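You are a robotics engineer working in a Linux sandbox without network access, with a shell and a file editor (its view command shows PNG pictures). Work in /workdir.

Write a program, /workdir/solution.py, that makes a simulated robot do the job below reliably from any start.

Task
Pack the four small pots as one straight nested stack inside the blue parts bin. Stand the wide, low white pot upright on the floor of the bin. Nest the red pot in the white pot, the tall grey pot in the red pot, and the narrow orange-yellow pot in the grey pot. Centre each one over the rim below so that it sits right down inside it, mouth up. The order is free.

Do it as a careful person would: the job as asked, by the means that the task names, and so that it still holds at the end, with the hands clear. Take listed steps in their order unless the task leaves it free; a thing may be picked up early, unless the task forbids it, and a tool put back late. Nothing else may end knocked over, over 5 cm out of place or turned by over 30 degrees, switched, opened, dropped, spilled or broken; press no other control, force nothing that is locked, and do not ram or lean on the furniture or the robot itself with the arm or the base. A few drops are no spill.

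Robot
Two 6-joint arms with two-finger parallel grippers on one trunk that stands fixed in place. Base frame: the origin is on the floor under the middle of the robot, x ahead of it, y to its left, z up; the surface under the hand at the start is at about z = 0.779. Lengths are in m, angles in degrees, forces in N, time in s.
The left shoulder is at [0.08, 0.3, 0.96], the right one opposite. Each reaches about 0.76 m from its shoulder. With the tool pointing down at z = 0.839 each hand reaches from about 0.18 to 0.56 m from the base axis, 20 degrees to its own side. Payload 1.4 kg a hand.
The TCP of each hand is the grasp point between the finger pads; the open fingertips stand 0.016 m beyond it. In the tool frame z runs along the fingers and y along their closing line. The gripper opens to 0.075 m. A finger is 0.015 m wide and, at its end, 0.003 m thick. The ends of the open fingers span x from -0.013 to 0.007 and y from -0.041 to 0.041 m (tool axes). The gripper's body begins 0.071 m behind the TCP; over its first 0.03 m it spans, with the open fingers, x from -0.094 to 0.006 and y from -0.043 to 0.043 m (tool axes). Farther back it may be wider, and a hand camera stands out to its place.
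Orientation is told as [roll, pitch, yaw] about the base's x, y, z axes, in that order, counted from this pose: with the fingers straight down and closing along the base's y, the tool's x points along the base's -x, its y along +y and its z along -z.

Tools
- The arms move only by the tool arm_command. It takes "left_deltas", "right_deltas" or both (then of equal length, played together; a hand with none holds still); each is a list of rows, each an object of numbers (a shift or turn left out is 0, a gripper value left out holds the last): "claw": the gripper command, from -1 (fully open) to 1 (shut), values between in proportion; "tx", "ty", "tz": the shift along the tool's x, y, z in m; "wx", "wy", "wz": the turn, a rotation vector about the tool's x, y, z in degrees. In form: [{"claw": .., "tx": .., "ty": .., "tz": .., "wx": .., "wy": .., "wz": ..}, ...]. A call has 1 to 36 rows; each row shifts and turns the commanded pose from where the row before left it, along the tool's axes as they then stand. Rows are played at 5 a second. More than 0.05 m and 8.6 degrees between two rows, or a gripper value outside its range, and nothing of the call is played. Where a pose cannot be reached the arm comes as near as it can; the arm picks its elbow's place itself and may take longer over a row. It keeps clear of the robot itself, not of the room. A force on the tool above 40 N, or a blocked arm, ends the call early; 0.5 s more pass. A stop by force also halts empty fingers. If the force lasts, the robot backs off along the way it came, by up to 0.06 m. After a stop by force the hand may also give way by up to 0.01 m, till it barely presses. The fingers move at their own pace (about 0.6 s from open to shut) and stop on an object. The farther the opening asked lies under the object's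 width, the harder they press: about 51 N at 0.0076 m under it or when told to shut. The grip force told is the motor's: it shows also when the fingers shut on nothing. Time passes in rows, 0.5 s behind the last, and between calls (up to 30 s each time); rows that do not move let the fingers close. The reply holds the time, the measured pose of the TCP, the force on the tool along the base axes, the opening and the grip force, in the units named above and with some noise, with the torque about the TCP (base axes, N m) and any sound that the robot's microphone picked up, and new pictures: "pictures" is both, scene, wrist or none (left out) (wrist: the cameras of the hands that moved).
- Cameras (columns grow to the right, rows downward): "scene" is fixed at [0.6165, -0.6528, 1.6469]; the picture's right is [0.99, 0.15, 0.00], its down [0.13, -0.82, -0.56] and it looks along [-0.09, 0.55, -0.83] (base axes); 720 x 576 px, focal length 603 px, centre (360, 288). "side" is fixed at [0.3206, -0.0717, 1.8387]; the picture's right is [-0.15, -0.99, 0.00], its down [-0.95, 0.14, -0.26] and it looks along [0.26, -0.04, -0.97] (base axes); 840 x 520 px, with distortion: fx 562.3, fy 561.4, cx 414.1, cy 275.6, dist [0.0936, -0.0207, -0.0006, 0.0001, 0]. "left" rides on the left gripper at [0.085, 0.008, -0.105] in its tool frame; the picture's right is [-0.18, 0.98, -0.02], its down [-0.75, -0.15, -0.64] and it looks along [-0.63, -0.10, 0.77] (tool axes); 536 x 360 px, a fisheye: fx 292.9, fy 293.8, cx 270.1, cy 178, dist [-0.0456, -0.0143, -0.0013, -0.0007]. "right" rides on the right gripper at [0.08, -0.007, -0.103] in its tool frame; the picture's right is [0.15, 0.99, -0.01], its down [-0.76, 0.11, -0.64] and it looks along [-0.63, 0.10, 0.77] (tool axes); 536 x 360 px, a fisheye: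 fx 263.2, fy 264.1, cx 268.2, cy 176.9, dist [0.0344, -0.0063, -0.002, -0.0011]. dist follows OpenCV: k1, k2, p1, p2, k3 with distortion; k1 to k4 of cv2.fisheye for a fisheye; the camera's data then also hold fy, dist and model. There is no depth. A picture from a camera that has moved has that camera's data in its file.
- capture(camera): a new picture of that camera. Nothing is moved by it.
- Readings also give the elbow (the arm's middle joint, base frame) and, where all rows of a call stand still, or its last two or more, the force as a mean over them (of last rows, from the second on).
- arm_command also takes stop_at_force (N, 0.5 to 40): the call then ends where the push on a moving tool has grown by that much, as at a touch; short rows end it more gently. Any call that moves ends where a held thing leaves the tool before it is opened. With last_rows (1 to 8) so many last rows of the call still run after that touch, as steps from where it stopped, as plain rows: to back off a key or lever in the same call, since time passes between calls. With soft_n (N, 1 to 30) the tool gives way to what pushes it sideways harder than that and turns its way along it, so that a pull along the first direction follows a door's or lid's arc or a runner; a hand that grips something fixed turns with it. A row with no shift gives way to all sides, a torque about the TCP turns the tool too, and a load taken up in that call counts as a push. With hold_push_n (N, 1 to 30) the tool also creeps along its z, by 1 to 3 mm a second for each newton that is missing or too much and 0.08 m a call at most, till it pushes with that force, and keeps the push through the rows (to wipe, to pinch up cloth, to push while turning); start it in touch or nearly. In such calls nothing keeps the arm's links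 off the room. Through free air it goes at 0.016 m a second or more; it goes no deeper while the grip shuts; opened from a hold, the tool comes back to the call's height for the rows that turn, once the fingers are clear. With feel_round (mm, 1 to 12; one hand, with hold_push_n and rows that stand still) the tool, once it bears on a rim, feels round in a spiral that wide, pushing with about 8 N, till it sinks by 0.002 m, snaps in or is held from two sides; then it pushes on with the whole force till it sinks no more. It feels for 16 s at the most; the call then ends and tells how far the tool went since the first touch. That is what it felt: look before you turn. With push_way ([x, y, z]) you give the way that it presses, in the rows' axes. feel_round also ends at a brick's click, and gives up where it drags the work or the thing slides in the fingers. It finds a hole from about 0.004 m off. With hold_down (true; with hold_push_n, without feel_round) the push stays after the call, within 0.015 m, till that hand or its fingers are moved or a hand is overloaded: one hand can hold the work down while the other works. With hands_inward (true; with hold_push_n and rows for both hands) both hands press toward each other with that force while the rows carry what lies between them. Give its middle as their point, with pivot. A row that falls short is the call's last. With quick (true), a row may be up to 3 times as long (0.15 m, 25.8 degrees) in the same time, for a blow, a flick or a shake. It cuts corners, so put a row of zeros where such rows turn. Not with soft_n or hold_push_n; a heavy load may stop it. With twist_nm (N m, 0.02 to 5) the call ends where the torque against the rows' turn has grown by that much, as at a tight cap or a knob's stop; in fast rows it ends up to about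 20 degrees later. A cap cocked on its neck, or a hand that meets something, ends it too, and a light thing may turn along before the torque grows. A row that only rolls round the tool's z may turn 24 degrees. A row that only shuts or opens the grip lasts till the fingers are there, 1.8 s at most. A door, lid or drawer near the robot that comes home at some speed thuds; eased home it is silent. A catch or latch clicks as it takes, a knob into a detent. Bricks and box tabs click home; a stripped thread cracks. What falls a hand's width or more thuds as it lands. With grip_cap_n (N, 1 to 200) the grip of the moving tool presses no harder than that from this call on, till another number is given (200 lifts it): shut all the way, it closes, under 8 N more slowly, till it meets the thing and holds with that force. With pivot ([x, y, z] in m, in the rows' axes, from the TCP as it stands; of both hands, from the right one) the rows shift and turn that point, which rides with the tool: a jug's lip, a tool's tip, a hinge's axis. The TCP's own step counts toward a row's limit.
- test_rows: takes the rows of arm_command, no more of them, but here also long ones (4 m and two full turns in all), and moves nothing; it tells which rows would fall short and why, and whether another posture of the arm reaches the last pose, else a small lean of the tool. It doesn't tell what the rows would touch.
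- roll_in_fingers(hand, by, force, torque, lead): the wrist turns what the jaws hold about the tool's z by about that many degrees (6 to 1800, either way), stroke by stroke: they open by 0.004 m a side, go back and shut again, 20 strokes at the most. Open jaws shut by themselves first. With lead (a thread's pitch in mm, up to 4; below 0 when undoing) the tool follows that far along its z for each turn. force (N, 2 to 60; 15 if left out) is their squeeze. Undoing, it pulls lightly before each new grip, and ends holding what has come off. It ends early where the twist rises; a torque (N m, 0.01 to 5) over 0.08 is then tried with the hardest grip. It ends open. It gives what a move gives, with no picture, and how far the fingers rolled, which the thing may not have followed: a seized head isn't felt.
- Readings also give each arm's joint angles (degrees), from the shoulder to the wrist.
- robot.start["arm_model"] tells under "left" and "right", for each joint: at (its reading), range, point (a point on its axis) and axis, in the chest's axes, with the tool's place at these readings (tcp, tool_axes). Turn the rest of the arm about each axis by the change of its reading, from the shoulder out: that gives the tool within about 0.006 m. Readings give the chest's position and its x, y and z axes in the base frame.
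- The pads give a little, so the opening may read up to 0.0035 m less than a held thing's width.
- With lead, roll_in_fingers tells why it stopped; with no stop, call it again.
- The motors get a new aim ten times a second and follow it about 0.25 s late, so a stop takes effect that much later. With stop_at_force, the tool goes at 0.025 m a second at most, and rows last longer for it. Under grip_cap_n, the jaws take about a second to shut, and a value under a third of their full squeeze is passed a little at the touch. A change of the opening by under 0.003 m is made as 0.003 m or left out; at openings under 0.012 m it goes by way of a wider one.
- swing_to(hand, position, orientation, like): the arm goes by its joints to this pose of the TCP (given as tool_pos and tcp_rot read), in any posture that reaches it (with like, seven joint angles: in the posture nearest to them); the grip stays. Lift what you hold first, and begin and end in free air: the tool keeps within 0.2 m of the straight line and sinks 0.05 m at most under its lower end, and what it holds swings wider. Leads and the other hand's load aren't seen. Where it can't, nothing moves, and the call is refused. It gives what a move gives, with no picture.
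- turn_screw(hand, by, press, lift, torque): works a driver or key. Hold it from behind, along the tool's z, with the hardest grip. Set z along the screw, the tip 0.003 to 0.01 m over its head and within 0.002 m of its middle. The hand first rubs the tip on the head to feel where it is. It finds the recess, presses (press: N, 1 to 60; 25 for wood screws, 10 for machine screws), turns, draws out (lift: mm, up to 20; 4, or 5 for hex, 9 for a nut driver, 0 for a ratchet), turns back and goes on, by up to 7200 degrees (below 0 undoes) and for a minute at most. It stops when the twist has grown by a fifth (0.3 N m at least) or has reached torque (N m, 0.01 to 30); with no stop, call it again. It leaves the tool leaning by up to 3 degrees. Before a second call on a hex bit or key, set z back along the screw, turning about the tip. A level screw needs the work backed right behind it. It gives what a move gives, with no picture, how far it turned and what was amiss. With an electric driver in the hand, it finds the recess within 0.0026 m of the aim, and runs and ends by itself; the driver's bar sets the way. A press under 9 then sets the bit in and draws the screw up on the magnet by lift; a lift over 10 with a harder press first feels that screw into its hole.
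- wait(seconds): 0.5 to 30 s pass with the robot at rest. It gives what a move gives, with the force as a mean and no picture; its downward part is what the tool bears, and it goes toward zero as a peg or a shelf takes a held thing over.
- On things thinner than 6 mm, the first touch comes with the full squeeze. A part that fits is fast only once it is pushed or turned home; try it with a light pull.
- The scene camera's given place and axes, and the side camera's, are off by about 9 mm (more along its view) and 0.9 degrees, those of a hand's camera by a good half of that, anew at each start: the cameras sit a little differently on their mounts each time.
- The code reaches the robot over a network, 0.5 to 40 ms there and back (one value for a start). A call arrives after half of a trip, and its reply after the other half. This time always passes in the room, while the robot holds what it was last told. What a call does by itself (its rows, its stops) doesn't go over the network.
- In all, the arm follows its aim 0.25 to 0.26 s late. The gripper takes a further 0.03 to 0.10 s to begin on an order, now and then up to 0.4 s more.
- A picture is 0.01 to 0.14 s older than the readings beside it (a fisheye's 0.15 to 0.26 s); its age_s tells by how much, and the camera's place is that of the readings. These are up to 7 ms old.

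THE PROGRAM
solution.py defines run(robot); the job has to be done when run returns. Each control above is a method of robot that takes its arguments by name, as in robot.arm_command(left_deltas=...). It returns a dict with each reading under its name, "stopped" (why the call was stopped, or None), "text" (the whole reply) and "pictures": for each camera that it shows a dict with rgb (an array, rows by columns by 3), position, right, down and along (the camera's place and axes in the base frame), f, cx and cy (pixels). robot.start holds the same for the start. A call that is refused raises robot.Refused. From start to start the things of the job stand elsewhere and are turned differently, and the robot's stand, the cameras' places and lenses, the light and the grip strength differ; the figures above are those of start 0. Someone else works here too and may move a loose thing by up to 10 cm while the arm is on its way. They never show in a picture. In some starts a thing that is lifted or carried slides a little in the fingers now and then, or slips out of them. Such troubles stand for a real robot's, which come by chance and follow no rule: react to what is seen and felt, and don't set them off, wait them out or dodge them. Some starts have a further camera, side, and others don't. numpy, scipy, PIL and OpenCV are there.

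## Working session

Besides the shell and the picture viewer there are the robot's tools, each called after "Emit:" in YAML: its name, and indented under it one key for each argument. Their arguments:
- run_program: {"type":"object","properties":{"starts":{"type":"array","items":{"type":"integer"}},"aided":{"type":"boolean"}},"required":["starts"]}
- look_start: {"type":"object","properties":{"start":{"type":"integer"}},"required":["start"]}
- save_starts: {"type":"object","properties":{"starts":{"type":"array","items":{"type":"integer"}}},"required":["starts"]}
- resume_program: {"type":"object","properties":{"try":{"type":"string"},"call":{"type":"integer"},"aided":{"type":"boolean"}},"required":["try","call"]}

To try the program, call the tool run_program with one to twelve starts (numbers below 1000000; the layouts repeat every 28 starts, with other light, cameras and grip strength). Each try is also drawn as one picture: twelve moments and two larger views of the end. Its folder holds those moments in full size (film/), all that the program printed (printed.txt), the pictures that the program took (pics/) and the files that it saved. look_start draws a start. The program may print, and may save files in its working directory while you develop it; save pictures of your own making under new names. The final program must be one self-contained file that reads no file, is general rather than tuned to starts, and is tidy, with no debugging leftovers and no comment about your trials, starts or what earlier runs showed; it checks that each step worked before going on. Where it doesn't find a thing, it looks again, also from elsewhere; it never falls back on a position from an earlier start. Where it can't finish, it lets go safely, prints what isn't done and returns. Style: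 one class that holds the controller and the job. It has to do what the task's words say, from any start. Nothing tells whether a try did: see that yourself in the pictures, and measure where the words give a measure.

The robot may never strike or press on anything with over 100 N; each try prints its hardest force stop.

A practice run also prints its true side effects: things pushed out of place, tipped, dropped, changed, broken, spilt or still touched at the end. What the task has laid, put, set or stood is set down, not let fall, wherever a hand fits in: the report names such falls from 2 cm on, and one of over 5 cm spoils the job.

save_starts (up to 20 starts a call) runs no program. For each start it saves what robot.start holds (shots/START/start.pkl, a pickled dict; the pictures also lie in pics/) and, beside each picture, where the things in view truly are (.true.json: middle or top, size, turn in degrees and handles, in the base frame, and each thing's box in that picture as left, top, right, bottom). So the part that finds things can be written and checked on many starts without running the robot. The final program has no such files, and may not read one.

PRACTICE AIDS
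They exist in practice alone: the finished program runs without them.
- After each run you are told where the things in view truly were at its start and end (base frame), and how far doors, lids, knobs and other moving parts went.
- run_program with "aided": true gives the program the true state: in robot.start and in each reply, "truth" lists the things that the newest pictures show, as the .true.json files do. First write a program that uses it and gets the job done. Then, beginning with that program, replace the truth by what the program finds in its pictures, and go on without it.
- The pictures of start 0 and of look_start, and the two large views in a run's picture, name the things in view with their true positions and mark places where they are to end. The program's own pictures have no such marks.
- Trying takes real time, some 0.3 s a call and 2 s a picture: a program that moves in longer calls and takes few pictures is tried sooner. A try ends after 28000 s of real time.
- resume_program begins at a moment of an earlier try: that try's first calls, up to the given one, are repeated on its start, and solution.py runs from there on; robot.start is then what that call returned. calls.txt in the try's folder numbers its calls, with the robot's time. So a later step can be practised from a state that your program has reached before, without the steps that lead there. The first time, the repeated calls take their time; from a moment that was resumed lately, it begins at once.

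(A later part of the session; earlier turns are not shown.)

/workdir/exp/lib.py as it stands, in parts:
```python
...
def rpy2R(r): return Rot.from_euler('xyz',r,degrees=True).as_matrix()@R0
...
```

```bash
cd /workdir; ls runs/003_start0 runs/003_start0/*/; grep -v '^right_\|^left_\|^chest' runs/003_start0/printed.txt | cut -c1-220 | head -50; head -5 runs/003_start0/calls.txt | cut -c1-200
```

```text
runs/003_start0:
calls.txt
film
film.png
log.pkl
pics
printed.txt
solution.py

runs/003_start0/film/:
00_0s.png
01_5s.png
02_16s.png
03_21s.png
04_26s.png
05_32s.png
06_37s.png
07_40s.png
08_45s.png
09_45s.png
10_50s.png
11_50s.png

runs/003_start0/pics/:
000_left.json
000_left.png
000_right.json
000_right.png
000_scene.json
000_scene.png
000_side.json
000_side.png
003_left.json
003_left.png
009_left.json
009_left.png
011_left.json
011_left.png
013_left.json
013_left.png
016_left.json
016_left.png
018_left.json
018_left.png
050_scene.json
050_scene.png
051_side.json
051_side.png
053_scene.json
053_scene.png
055_scene.json
055_scene.png
058_scene.json
058_scene.png
060_scene.json
060_scene.png
062_scene.json
062_scene.png
['Refused', 'start']
cpu 0.377148708
2
up left t 2.0 p [0.3951 0.3014 1.0081] err [ -1.3   0.5 -27. ] [ 0.1  0.1 -0. ] q [0.0, 25.3, 0.0, 67.2, 87.8, 90.5, -0.4] F [-5.1, -0.1, -3.4] w 0.075 0.0 None
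up right t 3.7 p [ 0.3965 -0.3023  1.0106] err [ -0.9   0.4 -23.9] [ 0.  -0.5  0.1] q [-0.2, 24.9, 0.0, 66.9, 87.6, 90.4, -0.2] F [-4.5, 0.8, -1.7] w 0.075 0.1 None
taken dict_keys(['stopped', 'text', 'taken', 'truth', 'pictures'])
zero left t 4.4 p [0.3952 0.3013 1.0081] err [ -1.2   0.4 -27. ] [ 0.1  0.1 -0. ] q [0.1, 25.3, 0.0, 67.2, 87.7, 90.5, -0.3] F [-3.7, -0.4, -2.1] w 0.075 0.0 None
zero left t 5.1 p [0.3952 0.3013 1.0081] err [ -1.2   0.4 -27. ] [ 0.1  0.1 -0. ] q [0.1, 25.3, 0.0, 67.2, 87.7, 90.5, -0.3] F [-2.7, 0.0, -3.7] w 0.075 0.1 None
zero left t 5.9 p [0.3952 0.3013 1.0081] err [ -1.2   0.4 -27. ] [ 0.1  0.1 -0. ] q [0.1, 25.3, 0.0, 67.2, 87.7, 90.5, -0.3] F [-3.3, -0.5, -2.7] w 0.075 0.0 None
claw 0.00 left t 7.2 p [0.396  0.3009 1.0076] err [ -0.4   0.  -27.5] [ 0.1 -0.1 -0.1] q [0.1, 25.3, 0.0, 67.3, 87.5, 90.5, -0.3] F [2.0, 0.2, 0.5] w 0.038 0.0 None
claw 0.60 left t 8.5 p [0.3953 0.301  1.0078] err [ -1.1   0.1 -27.3] [ 0.1  0.1 -0.1] q [0.1, 25.3, 0.0, 67.2, 87.7, 90.5, -0.3] F [-0.4, 0.2, -1.7] w 0.0149 0.1 None
claw 0.80 left t 9.9 p [0.3951 0.301  1.0076] err [ -1.3   0.1 -27.5] [ 0.1  0.1 -0.1] q [0.1, 25.3, 0.0, 67.3, 87.7, 90.5, -0.3] F [-0.9, -0.4, -0.6] w 0.008 0.1 None
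claw 1.00 left t 11.2 p [0.3952 0.301  1.0076] err [ -1.2   0.1 -27.5] [ 0.1  0.1 -0.1] q [0.1, 25.2, 0.0, 67.3, 87.6, 90.5, -0.3] F [2.7, 0.0, 0.9] w 0.0 39.0 None
claw -1.00 left t 12.8 p [0.3948 0.301  1.0082] err [ -1.6   0.1 -26.9] [ 0.1  0.2 -0.1] q [0.1, 25.3, 0.0, 67.2, 87.8, 90.5, -0.3] F [1.3, -0.2, 0.4] w 0.075 0.1 None
y+2 left t 13.5 p [0.3946 0.3015 1.0081] err [ -1.8  -1.4 -27. ] [0.1 0.2 0.1] q [0.0, 25.3, 0.0, 67.2, 87.8, 90.5, -0.4] F [1.0, 0.5, 0.7] w 0.075 0.1 None
y+2 left t 14.2 p [0.3948 0.303  1.008 ] err [ -1.6  -1.9 -27.1] [0.1 0.2 0.1] q [-0.2, 25.3, 0.0, 67.2, 87.9, 90.5, -0.5] F [-0.5, -0.6, -0.2] w 0.075 0.0 None
y+2 left t 15.0 p [0.3954 0.3054 1.0079] err [ -1.   -1.5 -27.2] [0.1 0.1 0.1] q [-0.6, 25.3, 0.0, 67.2, 87.7, 90.5, -0.8] F [-1.5, 0.9, -0.9] w 0.075 0.0 None
y+2 left t 15.7 p [0.3951 0.307  1.0081] err [ -1.3  -1.9 -27. ] [0.1 0.1 0.2] q [-0.8, 25.3, 0.0, 67.2, 87.7, 90.5, -1.1] F [-2.7, -0.9, -1.0] w 0.075 0.1 None
y-2 left t 16.4 p [0.3954 0.3064 1.0081] err [ -1.   -0.5 -27. ] [0.1 0.1 0.1] q [-0.7, 25.3, 0.0, 67.2, 87.7, 90.5, -1.0] F [-1.4, -0.5, -1.5] w 0.075 0.1 None
y-2 left t 17.1 p [0.3955 0.3054 1.008 ] err [ -0.9   0.5 -27.1] [ 0.1  0.1 -0. ] q [-0.6, 25.3, 0.0, 67.1, 87.7, 90.5, -1.0] F [-2.1, 0.9, -1.5] w 0.075 0.0 None
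y-2 left t 17.8 p [0.3954 0.3043 1.008 ] err [ -1.    1.4 -27.1] [ 0.1  0.1 -0.1] q [-0.4, 25.3, 0.0, 67.1, 87.7, 90.5, -0.8] F [-2.1, 1.2, -0.9] w 0.075 0.0 None
y-2 left t 18.6 p [0.3955 0.3018 1.0078] err [ -0.9   0.9 -27.3] [ 0.1  0.1 -0.1] q [0.0, 25.3, 0.0, 67.2, 87.7, 90.5, -0.5] F [-3.9, 1.7, -2.9] w 0.075 0.0 None
y-2 left t 19.3 p [0.3954 0.2998 1.0081] err [ -1.    0.9 -27. ] [ 0.1 -0.  -0.2] q [0.3, 25.3, 0.0, 67.2, 87.7, 90.5, -0.2] F [1.6, 0.5, 0.1] w 0.075 0.0 None
y-2 left t 20.0 p [0.3955 0.2976 1.0079] err [ -0.9   0.7 -27.2] [ 0.1 -0.  -0.2] q [0.6, 25.3, 0.0, 67.2, 87.7, 90.5, 0.0] F [-0.3, 0.9, -1.1] w 0.075 0.1 None
x+2 left t 20.7 p [0.3968 0.2973 1.0087] err [ -1.6   0.4 -26.4] [ 0.1 -0.2 -0.2] q [0.7, 25.4, 0.0, 66.8, 87.7, 90.5, 0.1] F [-6.0, 0.6, -2.4] w 0.075 0.0 None
x+2 left t 21.4 p [0.3989 0.2973 1.0084] err [ -1.5   0.4 -26.7] [ 0.1 -0.3 -0.2] q [0.7, 25.8, 0.0, 66.2, 87.7, 90.5, 0.1] F [-5.2, 1.1, -1.9] w 0.075 0.1 None
x+2 left t 22.2 p [0.4005 0.2973 1.0084] err [ -1.9   0.4 -26.7] [ 0.1 -0.5 -0.2] q [0.7, 26.1, 0.0, 65.7, 87.8, 90.5, 0.1] F [-4.9, 1.0, -2.0] w 0.075 0.1 None
x+2 left t 22.9 p [0.4029 0.2973 1.0076] err [ -1.5   0.4 -27.5] [ 0.1 -0.5 -0.2] q [0.7, 26.7, 0.0, 65.1, 87.8, 90.5, 0.1] F [-5.6, 0.5, -2.6] w 0.075 0.1 None
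x-2 left t 23.6 p [0.4028 0.2973 1.0077] err [  0.4   0.4 -27.4] [ 0.1 -0.5 -0.2] q [0.7, 26.6, 0.0, 65.2, 87.8, 90.5, 0.1] F [2.8, 0.1, 1.6] w 0.075 0.1 None
x-2 left t 24.3 p [0.4027 0.2975 1.0077] err [  2.3   0.6 -27.4] [ 0.1 -0.5 -0.2] q [0.6, 26.6, 0.0, 65.2, 87.8, 90.5, 0.1] F [3.0, 0.5, 1.8] w 0.075 0.2 None
x-2 left t 25.1 p [0.3997 0.2977 1.0045] err [  1.3   0.8 -30.6] [ 0.1  0.4 -0.2] q [0.6, 26.5, 0.0, 66.2, 87.8, 90.5, 0.1] F [5.4, 0.5, 1.5] w 0.075 0.0 None
x-2 left t 25.8 p [0.3967 0.2972 1.0052] err [  0.3   0.3 -29.9] [ 0.1  0.5 -0.2] q [0.7, 25.9, 0.0, 67.0, 87.7, 90.5, 0.1] F [-0.3, 0.7, -0.7] w 0.075 0.0 None
x-2 left t 26.5 p [0.396  0.2979 1.0055] err [  1.6   1.  -29.6] [ 0.1  0.3 -0.1] q [0.6, 25.5, 0.0, 67.5, 87.4, 90.5, 0.1] F [5.1, -0.2, 2.3] w 0.075 0.0 None
x-2 left t 27.2 p [0.393  0.2971 1.0054] err [  0.6   0.2 -29.7] [ 0.1  0.4 -0.2] q [0.7, 24.9, 0.0, 68.4, 87.2, 90.5, 0.2] F [8.8, 1.4, 4.2] w 0.075 0.0 None
z-2 left t 28.0 p [0.3931 0.297  1.0035] err [  0.7   0.1 -29.6] [ 0.1  0.5 -0.2] q [0.7, 24.9, 0.0, 68.8, 86.8, 90.5, 0.1] F [4.1, 0.8, 1.7] w 0.075 0.0 None
z-2 left t 28.7 p [0.3929 0.2973 1.0016] err [  0.5   0.4 -29.5] [ 0.1  0.5 -0.2] q [0.7, 24.7, 0.0, 69.5, 86.3, 90.5, 0.2] F [6.6, 0.8, 2.6] w 0.075 0.1 None
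z-2 left t 29.4 p [0.3931 0.2972 1.    ] err [  0.7   0.3 -29.1] [ 0.1  0.5 -0.2] q [0.7, 24.8, 0.0, 69.9, 86.0, 90.5, 0.1] F [3.8, 0.0, 1.7] w 0.075 0.1 None
z-2 left t 30.1 p [0.3925 0.2971 0.9978] err [  0.1   0.2 -29.3] [ 0.1  0.4 -0.2] q [0.7, 24.5, 0.0, 70.7, 85.3, 90.5, 0.2] F [4.9, 0.7, 2.3] w 0.075 0.1 None
z-2 left t 30.8 p [0.393  0.2974 0.9954] err [  0.6   0.5 -29.7] [ 0.1  0.4 -0.1] q [0.7, 24.5, 0.0, 71.3, 84.8, 90.5, 0.1] F [2.5, 0.4, 1.9] w 0.075 0.0 None
z-2 left t 31.6 p [0.3933 0.297  0.9937] err [  0.9   0.1 -29.4] [ 0.1  0.4 -0.2] q [0.7, 24.5, 0.0, 71.6, 84.4, 90.5, 0.1] F [5.4, 1.2, 1.7] w 0.075 0.1 None
clock: 31.6
left joints allow a turn about the tool's z of: [120.0, -120.0]
show right t 34.7 p [ 0.6167 -0.4184  1.2516] err [ -3.3   1.6 -18.4] [-0.2 -0.2  0.2] q [-12.1, 15.2, 0.0, 70.1, 4.4, 89.8, -0.2] F [-5.8, 1.5, -2.8] w 0.075 0.1 None
show right t 37.2 p [ 0.6213 -0.4208  1.2425] err [  1.3  -0.8 -27.5] [0.6 0.4 0.2] q [-7.0, 15.0, 0.0, 76.8, -1.4, 94.8, -59.5] F [7.4, -1.2, 4.3] w 0.075 0.0 None
show right t 39.5 p [ 0.6224 -0.4194  1.2401] err [  2.4   0.6 -29.9] [ 0.4  0.5 -0. ] q [-6.2, 14.2, 0.0, 86.9, -10.5, 95.8, -109.6] F [8.5, -1.7, 4.0] w 0.075 0.2 None
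show right t 44.7 p [ 0.6205 -0.4193  1.2418] err [  0.5   0.7 -28.2] [-0.2  0.5  0. ] q [-16.7, 15.1, 0.0, 75.6, -0.2, 85.3, 49.7] F [2.8, -1.3, 3.1] w 0.075 0.1 None
show right t 47.0 p [ 0.6219 -0.4209  1.2405] err [  1.9  -0.9 -29.5] [0.1 0.6 0.1] q [-18.0, 14.2, 0.0, 86.7, -10.3, 83.8, 109.9] F [7.1, -1.7, 2.8] w 0.075 0.1 None
show right t 50.0 p [ 0.6169 -0.4197  1.2467] err [ -3.1   0.3 -23.3] [ 0.5 -0.6  0.4] q [-15.5, 14.7, 0.0, 73.6, 1.3, 86.1, 30.6] F [-2.7, -0.4, -1.8] w 0.0 39.0 None
{'stopped': None, 'text': 'right hand would fall short: row 1, 2, 3 (row 1: the arm is stretched; short by 0.01 m and 0.0 degrees; no clear posture reaches the last pose from here)', 'right hand would fall short': 'row 1
1 2.0 s arm_command
2 3.7 s arm_command
3 3.7 s capture
4 4.4 s arm_command
5 5.1 s arm_command
```

```bash
cd /workdir; cat > mont.py <<'E'
import cv2,numpy as np,sys
def mont(ims,cols,out,scale=1):
    ims=[cv2.imread(i) if isinstance(i,str) else i for i in ims]
    if scale!=1: ims=[cv2.resize(i,None,fx=scale,fy=scale,interpolation=cv2.INTER_AREA if scale<1 else cv2.INTER_CUBIC) for i in ims]
    h=max(i.shape[0] for i in ims); w=max(i.shape[1] for i in ims); rows=-(-len(ims)//cols)
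    M=np.zeros((rows*h,cols*w,3),np.uint8)
    for k,i in enumerate(ims): M[k//cols*h:k//cols*h+i.shape[0],k%cols*w:k%cols*w+i.shape[1]]=i
    cv2.imwrite(out,M)
if __name__=='__main__': mont(sys.argv[4:],int(sys.argv[2]),sys.argv[1],float(sys.argv[3]))
E
python3 -c "
from mont import *
d='runs/003_start0/pics/'
g=lambda i:(255*(i/255.)**.6).astype(np.uint8)
mont([g(cv2.imread(d+f'{n:03d}_scene.png')[130:480,120:520]) for n in (50,53,55,58,60,62)],3,'v/a.jpg',1.4)
mont([g(cv2.imread(d+f'{n:03d}_left.png')) for n in (3,9,11,16)],2,'v/b.jpg',1.3)
"
```

```text
(no output)
```

View /workdir/v/a.jpg

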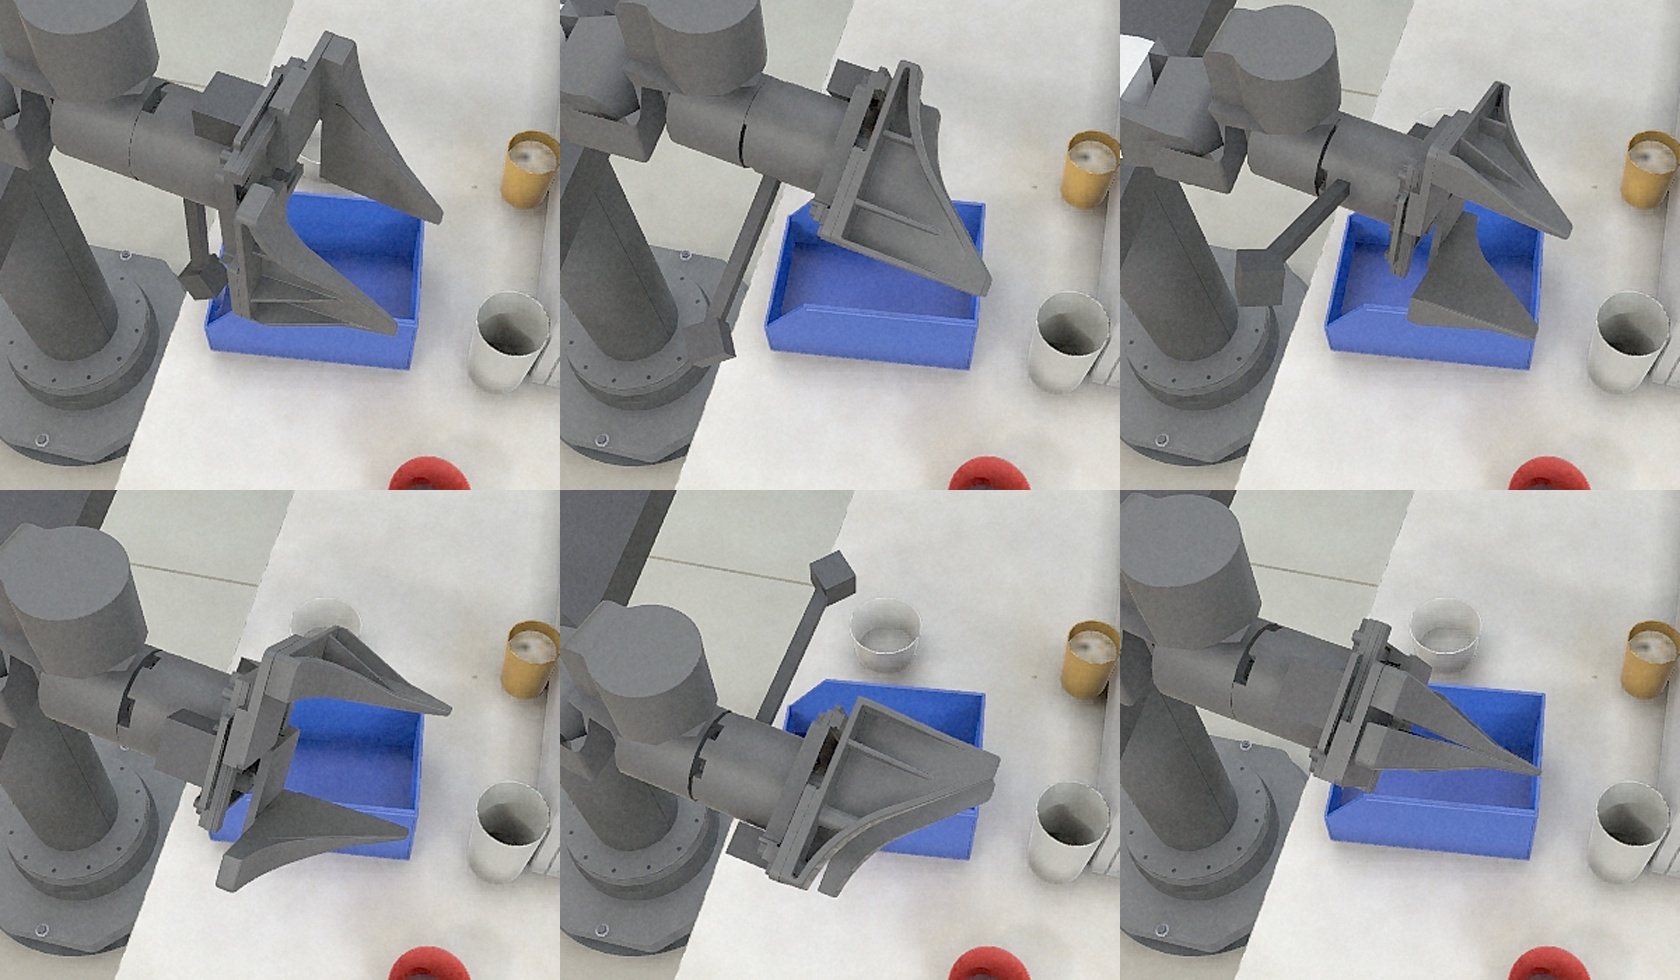

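View /workdir/v/b.jpg

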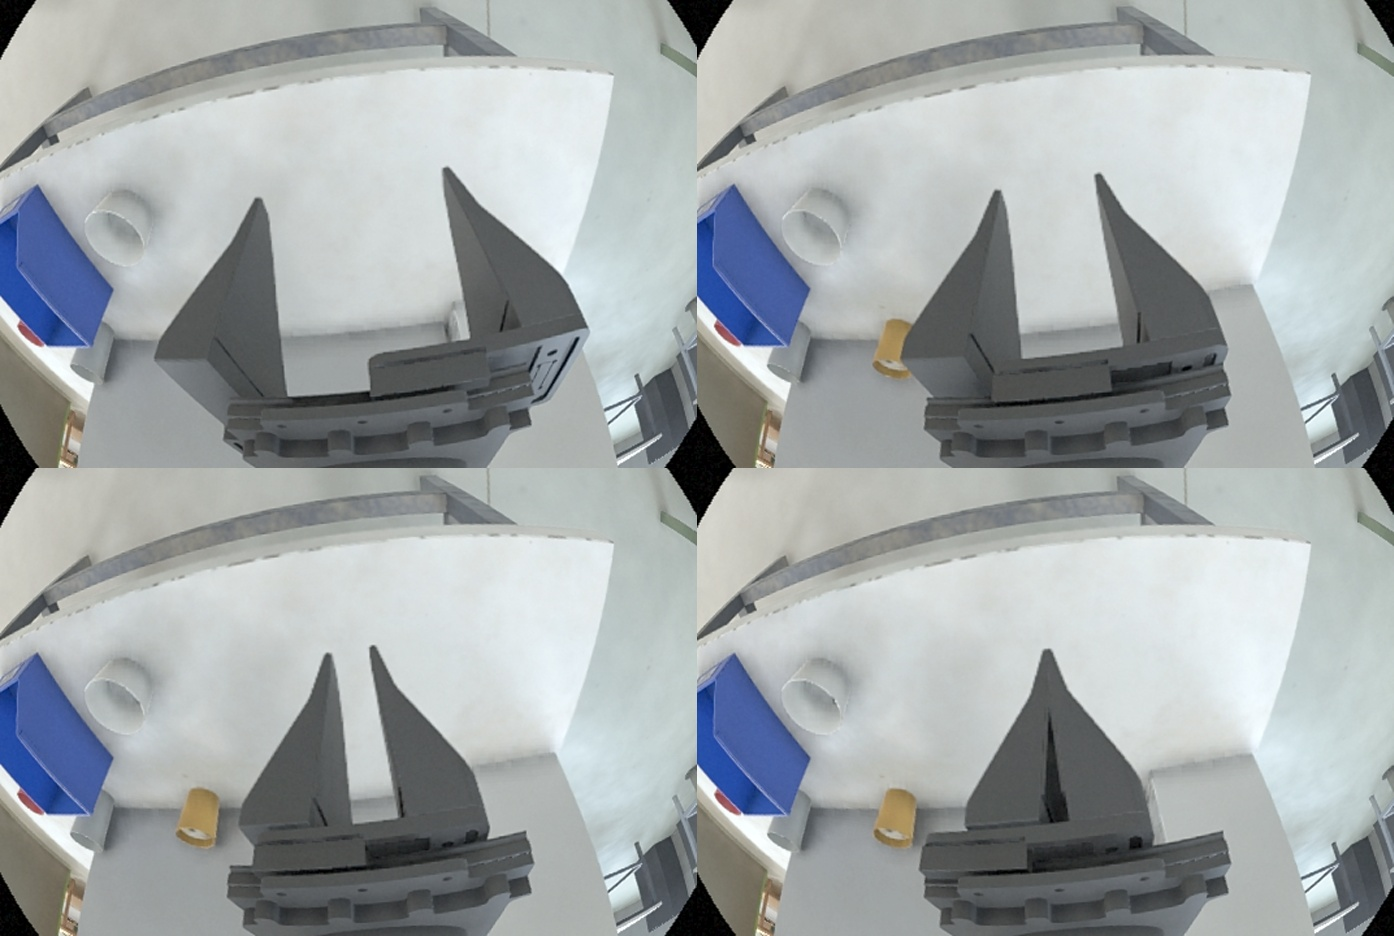

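```bash
cd /workdir; python3 -c "
import pickle,numpy as np,os
L=pickle.load(open('runs/003_start0/log.pkl','rb'))
print(L[3][1]['truth'][:2], L[3][1]['pictures']['left'].keys())
import sys; sys.path.insert(0,'exp')
from lib import *
np.set_printoptions(precision=3,suppress=True,linewidth=200)
for s in sorted(int(x) for x in os.listdir('shots')):
    d=pickle.load(open(f'shots/{s}/start.pkl','rb'))
    o=''
    for h in('left','right'):
        c=d['pictures'][h]; R=rpy2R(d[h+'_tcp_rot']); p=np.array(d[h+'_tool_pos'])
        o+=f\"{R.T@(c['position']-p)} {(R.T@c['along']).round(2)} {c['f']:.0f} {c.get('model','-')[0]} {c['rgb'].shape[:2]}| \"
    c=d['pictures']['scene']; o+=f\"{c['position'].round(2)} {c['f']:.0f} {c.get('model','-')[0]}|\"
    c=d['pictures']['side']; o+=f\"{c['position'].round(2)} {c['f']:.0f} {c.get('model','-')[0]} {c['rgb'].shape[:2]}\"
    print(s,o)
"
python3 -c "
from mont import *
mont([f'shots/{s}/pics/000_side.png' for s in (4,7,9,14,15,16,20,21,24,26,27,44)],3,'v/a.jpg',.75)"
```

```text
[{'name': 'oil pot', 'centre': [0.509, -0.004, 0.804], 'size': [0.09, 0.086, 0.05], 'yaw': -132.0, 'tilt': 0, 'foot_top_z': [0.779, 0.83]}, {'name': 'tote', 'top': [0.533, -0.211, 0.783], 'size': [0.134, 0.212], 'yaw': -87.0}] dict_keys(['position', 'right', 'down', 'along', 'f', 'cx', 'cy', 'fy', 'dist', 'model', 'age_s', 'rgb'])
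0 [ 0.085  0.009 -0.106] [-0.64 -0.1   0.77] 293 f (360, 536)| [ 0.082 -0.008 -0.102] [-0.63  0.1   0.77] 263 f (360, 536)| [ 0.62 -0.65  1.65] 603 -|[ 0.32 -0.07  1.84] 562 r (520, 840)
1 [ 0.085  0.012 -0.103] [-0.63 -0.11  0.77] 267 f (360, 536)| [ 0.081 -0.011 -0.1  ] [-0.62  0.11  0.78] 276 f (360, 536)| [ 0.74 -0.69  1.57] 606 -|[ 0.68 -0.02  1.86] 505 r (520, 840)
2 [ 0.087  0.004 -0.106] [-0.6  -0.03  0.8 ] 253 f (360, 536)| [ 0.082 -0.007 -0.104] [-0.54  0.1   0.83] 269 f (360, 536)| [ 1.06 -0.36  1.5 ] 791 -|[0.04 0.45 1.95] 653 r (520, 840)
3 [ 0.083  0.005 -0.105] [-0.65 -0.11  0.75] 275 f (360, 536)| [ 0.084 -0.011 -0.103] [-0.63  0.07  0.77] 248 f (360, 536)| [ 0.79 -0.88  1.76] 791 -|[ 0.23 -0.07  1.91] 525 r (520, 840)
4 [ 0.081  0.009 -0.102] [-0.66 -0.13  0.74] 285 f (360, 536)| [ 0.084 -0.005 -0.102] [-0.63  0.08  0.77] 270 f (360, 536)| [ 0.16 -0.59  1.97] 791 -|[0.64 0.31 1.81] 429 r (520, 840)
5 [ 0.085  0.003 -0.106] [-0.58 -0.03  0.82] 267 f (360, 536)| [ 0.086 -0.008 -0.103] [-0.56  0.03  0.83] 289 f (360, 536)| [0.3  0.85 1.57] 661 -|[ 0.74 -0.05  1.88] 589 r (520, 840)
6 [ 0.081  0.013 -0.104] [-0.54 -0.06  0.84] 266 f (360, 536)| [ 0.081 -0.004 -0.104] [-0.65  0.11  0.75] 257 f (360, 536)| [1.26 0.27 1.57] 791 -|[0.33 0.13 2.01] 467 r (520, 840)
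7 [ 0.086  0.006 -0.105] [-0.54 -0.05  0.84] 272 f (360, 536)| [ 0.085 -0.011 -0.103] [-0.65  0.03  0.76] 281 f (360, 536)| [-0.61  0.47  1.58] 562 -|[0.33 0.65 2.05] 563 r (520, 840)
8 [ 0.079  0.005 -0.101] [-0.67 -0.02  0.74] 268 f (360, 536)| [ 0.085 -0.012 -0.101] [-0.54 -0.01  0.84] 258 f (360, 536)| [ 0.97 -0.18  1.63] 595 -|[0.2  0.17 1.79] 435 r (520, 840)
9 [ 0.084  0.005 -0.102] [-0.57 -0.11  0.81] 260 f (360, 536)| [ 0.082 -0.012 -0.101] [-0.61  0.11  0.79] 276 f (360, 536)| [ 0.13 -1.12  2.1 ] 791 -|[ 0.32 -0.48  2.03] 524 r (520, 840)
10 [ 0.082  0.006 -0.106] [-0.58 -0.07  0.81] 250 f (360, 536)| [ 0.086 -0.002 -0.104] [-0.59  0.12  0.8 ] 267 f (360, 536)| [ 0.73 -0.5   1.59] 648 -|[0.48 0.25 1.92] 411 r (520, 840)
11 [ 0.078  0.01  -0.102] [-0.64 -0.13  0.76] 270 f (360, 536)| [ 0.084 -0.005 -0.104] [-0.54  0.11  0.84] 276 f (360, 536)| [ 0.77 -0.71  1.48] 635 -|[ 0.65 -0.14  1.84] 453 r (520, 840)
12 [ 0.084  0.014 -0.102] [-0.55 -0.08  0.83] 255 f (360, 536)| [ 0.085 -0.014 -0.106] [-0.55  0.11  0.83] 253 f (360, 536)| [ 0.25 -0.93  1.66] 652 -|[ 0.44 -0.31  1.98] 527 r (520, 840)
13 [ 0.083  0.008 -0.104] [-0.54 -0.06  0.84] 283 f (360, 536)| [ 0.081 -0.003 -0.1  ] [-0.56  0.12  0.82] 241 f (360, 536)| [ 0.94 -0.73  1.47] 636 -|[ 0.5  -0.18  1.87] 426 r (520, 840)
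14 [ 0.087  0.009 -0.107] [-0.67 -0.1   0.74] 272 f (360, 536)| [ 0.084 -0.004 -0.102] [-0.67  0.06  0.74] 258 f (360, 536)| [1.01 0.7  1.82] 791 -|[0.79 0.07 1.8 ] 469 r (520, 840)
15 [ 0.086  0.003 -0.106] [-0.65  0.    0.76] 249 f (360, 536)| [ 0.088 -0.009 -0.102] [-0.54  0.03  0.84] 269 f (360, 536)| [ 0.62 -0.48  1.7 ] 599 -|[0.25 0.08 1.78] 447 r (520, 840)
16 [ 0.083  0.013 -0.107] [-0.6  -0.01  0.8 ] 243 f (360, 536)| [ 0.083 -0.012 -0.105] [-0.6   0.08  0.79] 282 f (360, 536)| [ 0.56 -0.76  1.55] 631 -|[ 0.38 -0.18  1.85] 678 r (520, 840)
17 [ 0.074  0.008 -0.101] [-0.6  -0.03  0.8 ] 263 f (360, 536)| [ 0.084 -0.004 -0.099] [-0.66  0.12  0.74] 275 f (360, 536)| [ 0.71 -1.19  2.19] 791 -|[ 0.53 -0.18  1.87] 680 r (520, 840)
18 [ 0.079  0.007 -0.101] [-0.67 -0.11  0.74] 263 f (360, 536)| [ 0.085 -0.006 -0.101] [-0.6   0.05  0.8 ] 273 f (360, 536)| [ 0.55 -0.87  1.61] 557 -|[ 0.67 -0.58  2.19] 706 r (520, 840)
19 [ 0.082  0.008 -0.105] [-0.57 -0.1   0.82] 266 f (360, 536)| [ 0.086 -0.011 -0.104] [-0.58  0.01  0.82] 277 f (360, 536)| [ 0.96 -0.65  1.52] 657 -|[ 0.44 -0.01  1.88] 658 r (520, 840)
20 [ 0.076  0.005 -0.101] [-0.64 -0.1   0.76] 256 f (360, 536)| [ 0.08  -0.005 -0.101] [-0.55  0.04  0.83] 254 f (360, 536)| [ 0.84 -0.61  1.57] 617 -|[0.45 0.18 1.83] 440 r (520, 840)
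21 [ 0.081  0.003 -0.106] [-0.65 -0.01  0.76] 259 f (360, 536)| [ 0.085 -0.005 -0.105] [-0.63 -0.01  0.78] 254 f (360, 536)| [ 0.66 -0.49  1.71] 551 -|[0.28 0.18 1.83] 565 r (520, 840)
22 [ 0.085  0.01  -0.104] [-0.6  -0.01  0.8 ] 279 f (360, 536)| [ 0.082 -0.009 -0.102] [-0.57 -0.01  0.82] 251 f (360, 536)| [1.05 0.05 1.8 ] 791 -|[0.29 0.18 2.03] 510 r (520, 840)
23 [ 0.083  0.006 -0.101] [-0.59  0.01  0.81] 261 f (360, 536)| [ 0.088 -0.007 -0.103] [-0.61  0.11  0.78] 272 f (360, 536)| [ 0.12 -1.2   1.96] 791 -|[ 0.5  -0.57  1.97] 687 r (520, 840)
24 [ 0.079  0.006 -0.102] [-0.59 -0.1   0.8 ] 273 f (360, 536)| [ 0.081 -0.012 -0.105] [-0.55 -0.01  0.84] 286 f (360, 536)| [ 0.22 -0.31  1.8 ] 664 -|[0.26 0.33 1.9 ] 558 r (520, 840)
25 [ 0.083  0.013 -0.102] [-0.59 -0.11  0.8 ] 266 f (360, 536)| [ 0.083 -0.013 -0.105] [-0.58  0.12  0.81] 274 f (360, 536)| [1.15 0.26 1.71] 776 -|[ 0.18 -0.02  2.  ] 431 r (520, 840)
26 [ 0.077  0.008 -0.102] [-0.56 -0.08  0.83] 256 f (360, 536)| [ 0.087 -0.008 -0.105] [-0.55  0.09  0.83] 256 f (360, 536)| [ 0.58 -0.73  1.73] 519 -|[ 0.49 -0.17  1.93] 620 r (520, 840)
27 [ 0.077  0.004 -0.102] [-0.59 -0.12  0.8 ] 278 f (360, 536)| [ 0.084 -0.01  -0.105] [-0.68  0.06  0.73] 257 f (360, 536)| [ 0.74 -0.72  1.5 ] 680 -|[0.69 0.19 1.86] 464 r (520, 840)
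28 [ 0.081  0.002 -0.102] [-0.58 -0.13  0.8 ] 268 f (360, 536)| [ 0.087 -0.013 -0.104] [-0.59  0.1   0.8 ] 266 f (360, 536)| [ 0.73 -0.87  1.9 ] 791 -|[0.49 0.06 1.85] 554 r (520, 840)
29 [ 0.082  0.002 -0.101] [-0.56 -0.01  0.82] 279 f (360, 536)| [ 0.084 -0.004 -0.104] [-0.56  0.08  0.82] 275 f (360, 536)| [ 0.67 -0.69  1.58] 607 -|[0.58 0.1  1.85] 537 r (520, 840)
43 [ 0.082  0.004 -0.101] [-0.6  -0.06  0.8 ] 255 f (360, 536)| [ 0.08  -0.002 -0.102] [-0.6   0.03  0.8 ] 252 f (360, 536)| [ 0.86 -0.6   1.52] 612 -|[ 0.27 -0.09  1.79] 656 r (520, 840)
44 [ 0.081  0.006 -0.105] [-0.58 -0.02  0.81] 253 f (360, 536)| [ 0.082 -0.011 -0.1  ] [-0.58  0.02  0.81] 288 f (360, 536)| [ 0.62 -0.71  1.61] 638 -|[0.83 0.07 1.82] 513 r (520, 840)
1016 [ 0.08   0.01  -0.103] [-0.59 -0.1   0.8 ] 275 f (360, 536)| [ 0.086 -0.014 -0.103] [-0.66  0.06  0.75] 272 f (360, 536)| [ 0.96 -0.32  1.58] 596 -|[0.28 0.02 1.82] 418 r (520, 840)
50015 [ 0.08   0.013 -0.105] [-0.57 -0.07  0.82] 268 f (360, 536)| [ 0.085 -0.013 -0.102] [-0.59  0.04  0.81] 275 f (360, 536)| [0.95 0.33 1.89] 558 -|[0.22 0.77 2.  ] 417 r (520, 840)
```

View /workdir/v/a.jpg

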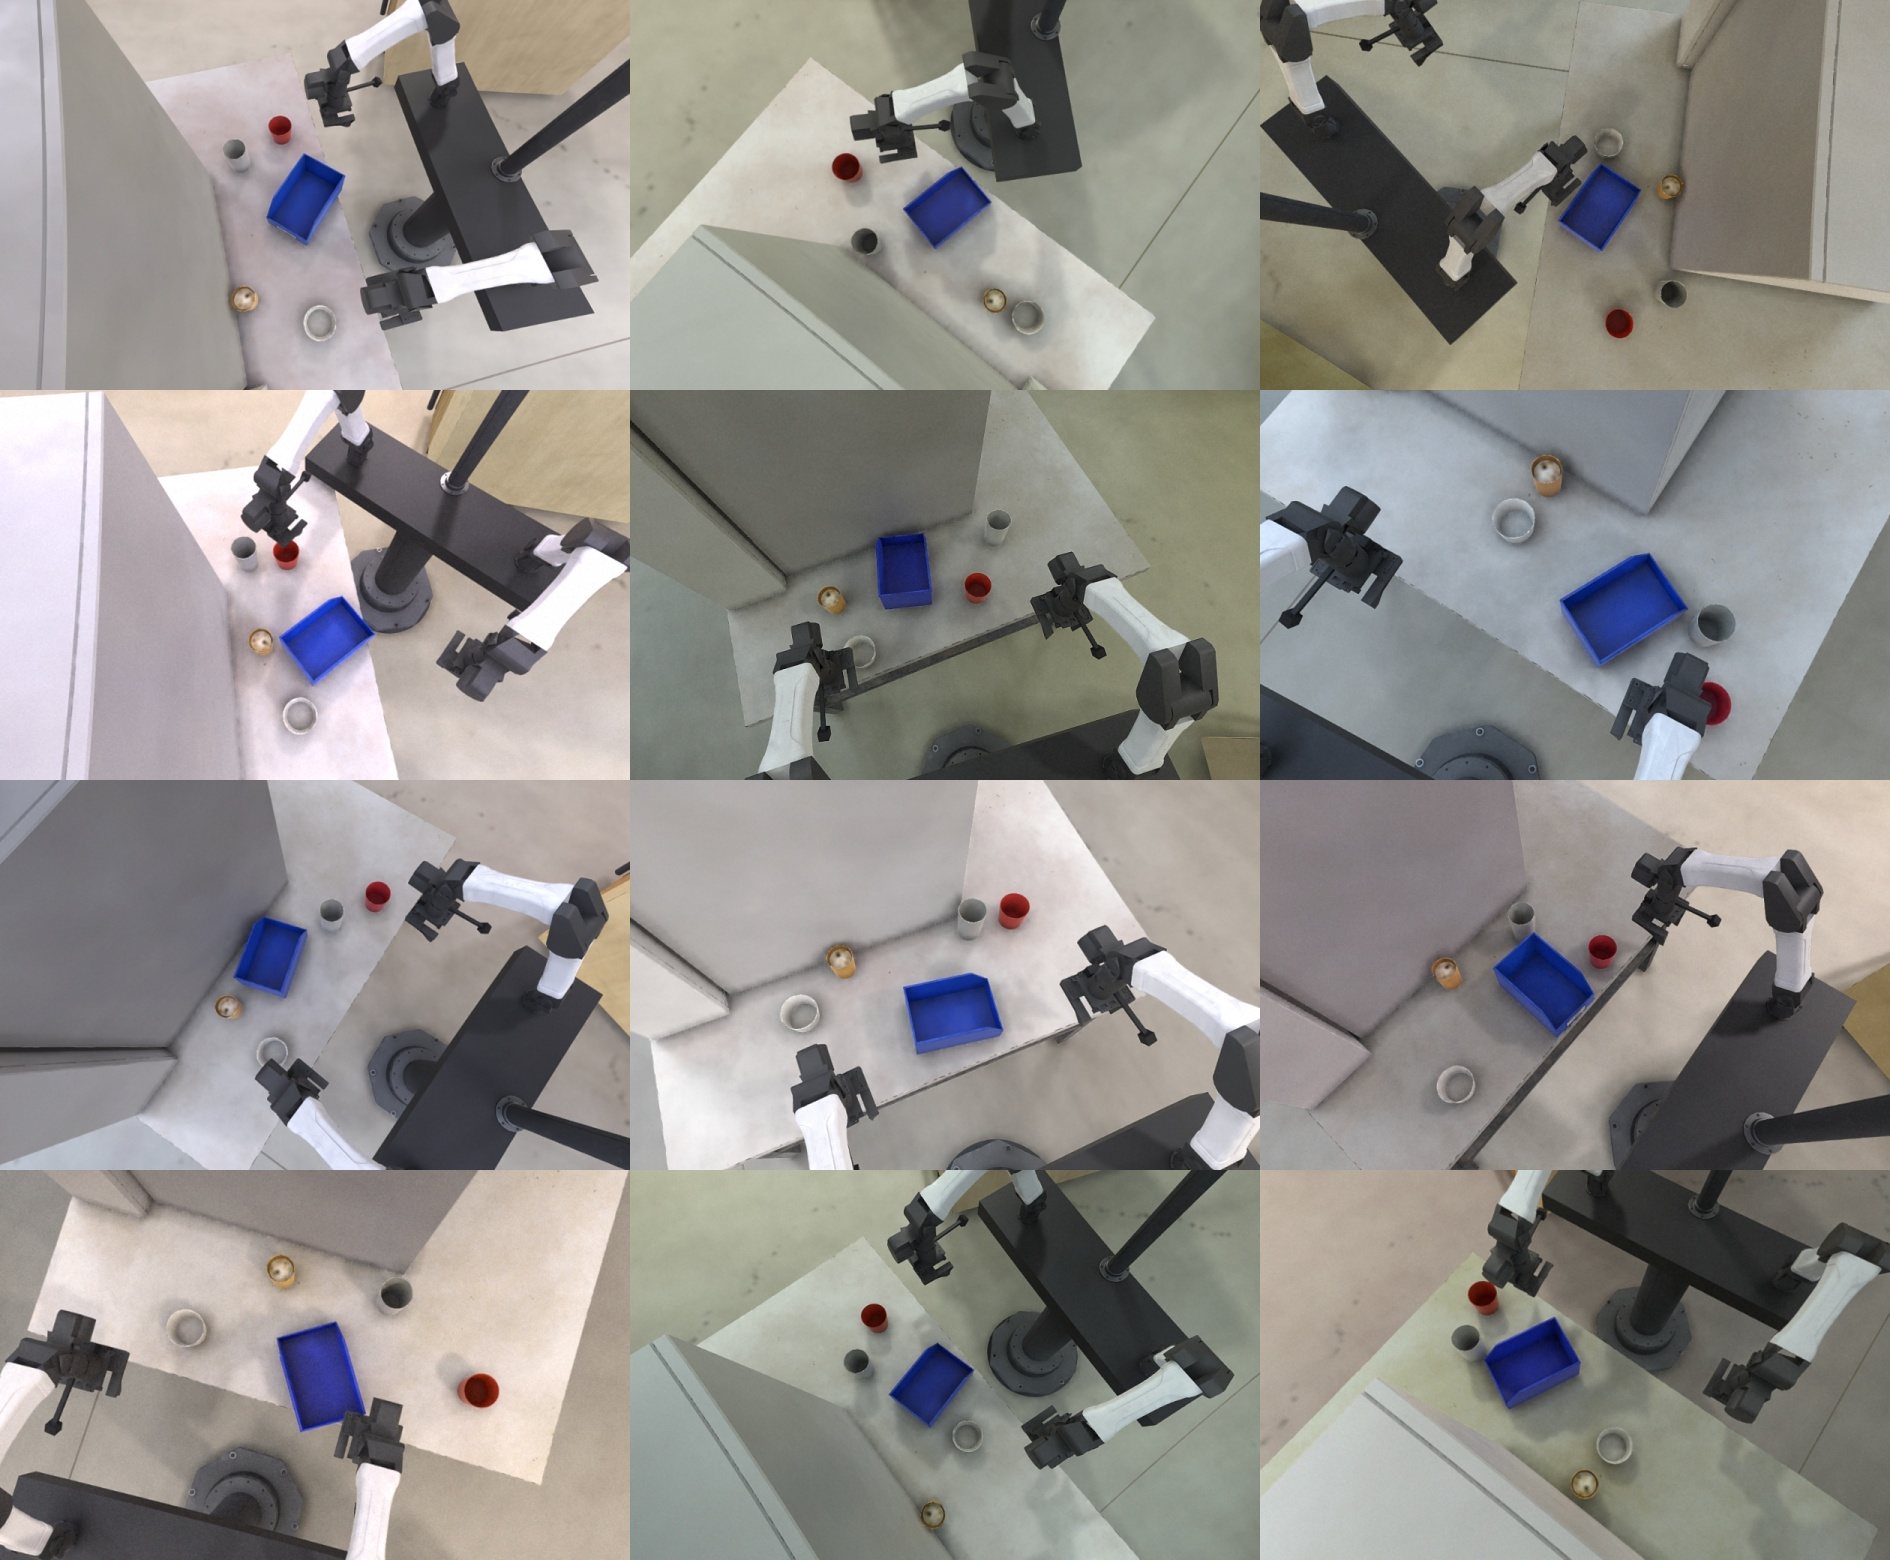

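```bash
cd /workdir; cat > exp/kin0.py <<'E'
import pickle,numpy as np,sys
sys.path.insert(0,'exp')
from lib import *
np.set_printoptions(precision=4,suppress=True,linewidth=200)
def chain(m,q):
    P=np.array(m['point']);A=np.array(m['axis']);t=np.array(m['tcp']);R=np.array(m['tool_axes']).T
    for j in range(7):
        if j==2: continue
        Q=Rot.from_rotvec(A[j]/np.linalg.norm(A[j])*(q[j]-m['at'][j]),degrees=True).as_matrix()
        P[j+1:]=(P[j+1:]-P[j])@Q.T+P[j]; A[j+1:]=A[j+1:]@Q.T; t=Q@(t-P[j])+P[j]; R=Q@R
    return P,A,t,R
for s in(0,5):
  d=pickle.load(open(f'shots/{s}/start.pkl','rb'))
  print(d['chest position'])
  for h in('left','right'):
    P,A,t,R=chain(d['arm_model'][h],[0,0,0,0,0,90,0]); print(h); print(np.c_[P,A]); print(t,R.ravel())
L=pickle.load(open('runs/003_start0/log.pkl','rb'))
m=L[0][1]['arm_model']
for tag,r in L[-12::2]:
    P,A,t,R=chain(m['right'],r['right_joint angles']); print((t+r['chest position']-r['right_tool_pos'])*1000,Rot.from_matrix(R@rpy2R(r['right_tcp_rot']).T).as_rotvec(degrees=True))
E
python3 exp/kin0.py
```

```text
[-0.0001, 0.0002, 0.9601]
left
[[ 0.06    0.3    -0.0409  0.      0.     -1.    ]
 [ 0.08    0.2999  0.      0.      1.      0.    ]
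 [ 0.08    0.2999  0.      0.      0.      0.    ]
 [ 0.08    0.3     0.264   0.      1.      0.    ]
 [ 0.0199  0.3     0.5091  0.      1.      0.    ]
 [-0.0195  0.3     0.5831 -1.      0.     -0.    ]
 [ 0.0199  0.3001  0.6184  0.      0.0001 -1.    ]]
[0.064  0.3    0.7493] [ 1.      0.     -0.     -0.      1.     -0.0001 -0.      0.      1.    ]
right
[[ 0.06   -0.3    -0.0409  0.      0.      1.    ]
 [ 0.08   -0.3     0.     -0.      1.      0.    ]
 [ 0.08   -0.3     0.      0.      0.      0.    ]
 [ 0.0799 -0.2999  0.264  -0.      1.     -0.    ]
 [ 0.0199 -0.3     0.509  -0.      1.     -0.    ]
 [-0.0196 -0.3     0.583   1.      0.      0.    ]
 [ 0.0199 -0.3     0.6183 -0.      0.      1.    ]]
[ 0.0639 -0.3     0.7493] [ 1.     -0.     -0.      0.0001  1.      0.      0.     -0.      1.    ]
[-0.0, 0.0, 0.96]
left
[[ 0.06    0.3    -0.0409  0.      0.     -1.    ]
 [ 0.08    0.3     0.      0.      1.      0.    ]
 [ 0.08    0.3     0.      0.      0.      0.    ]
 [ 0.0801  0.3     0.264   0.      1.      0.    ]
 [ 0.0201  0.2999  0.5089  0.      1.      0.    ]
 [-0.0195  0.3001  0.5829 -1.      0.0001  0.0002]
 [ 0.0201  0.3001  0.6182 -0.0002 -0.0001 -1.    ]]
[0.0641 0.3    0.7493] [ 1.      0.      0.0002 -0.      1.      0.0001 -0.0001 -0.0001  1.    ]
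right
[[ 0.06   -0.3    -0.0409  0.      0.      1.    ]
 [ 0.08   -0.3     0.     -0.0001  1.      0.    ]
 [ 0.08   -0.3     0.      0.      0.      0.    ]
 [ 0.08   -0.3     0.264  -0.0001  1.      0.    ]
 [ 0.0199 -0.3     0.509  -0.0001  1.     -0.    ]
 [-0.0195 -0.3     0.583   1.      0.0001  0.0001]
 [ 0.02   -0.3     0.6183 -0.0002  0.0001  1.    ]]
[ 0.0639 -0.3     0.7494] [ 1.     -0.0001 -0.0002  0.0001  1.      0.0001  0.0002 -0.0001  1.    ]
[-0.3667 -0.2625  0.4402] [-0.0414 -0.046  -0.0988]
[-0.4967  0.0487  0.9128] [-0.0569 -0.111  -0.0026]
[ 0.0054  0.0977 -0.0722] [0.0475 0.0208 0.0033]
[ 0.033   0.4127 -0.295 ] [ 0.0514  0.0287 -0.0105]
[-0.0531  0.5921  0.6555] [-0.047  -0.0547  0.0629]
[ 0.0422  0.3221 -0.1609] [-0.0104  0.0604  0.0269]
```

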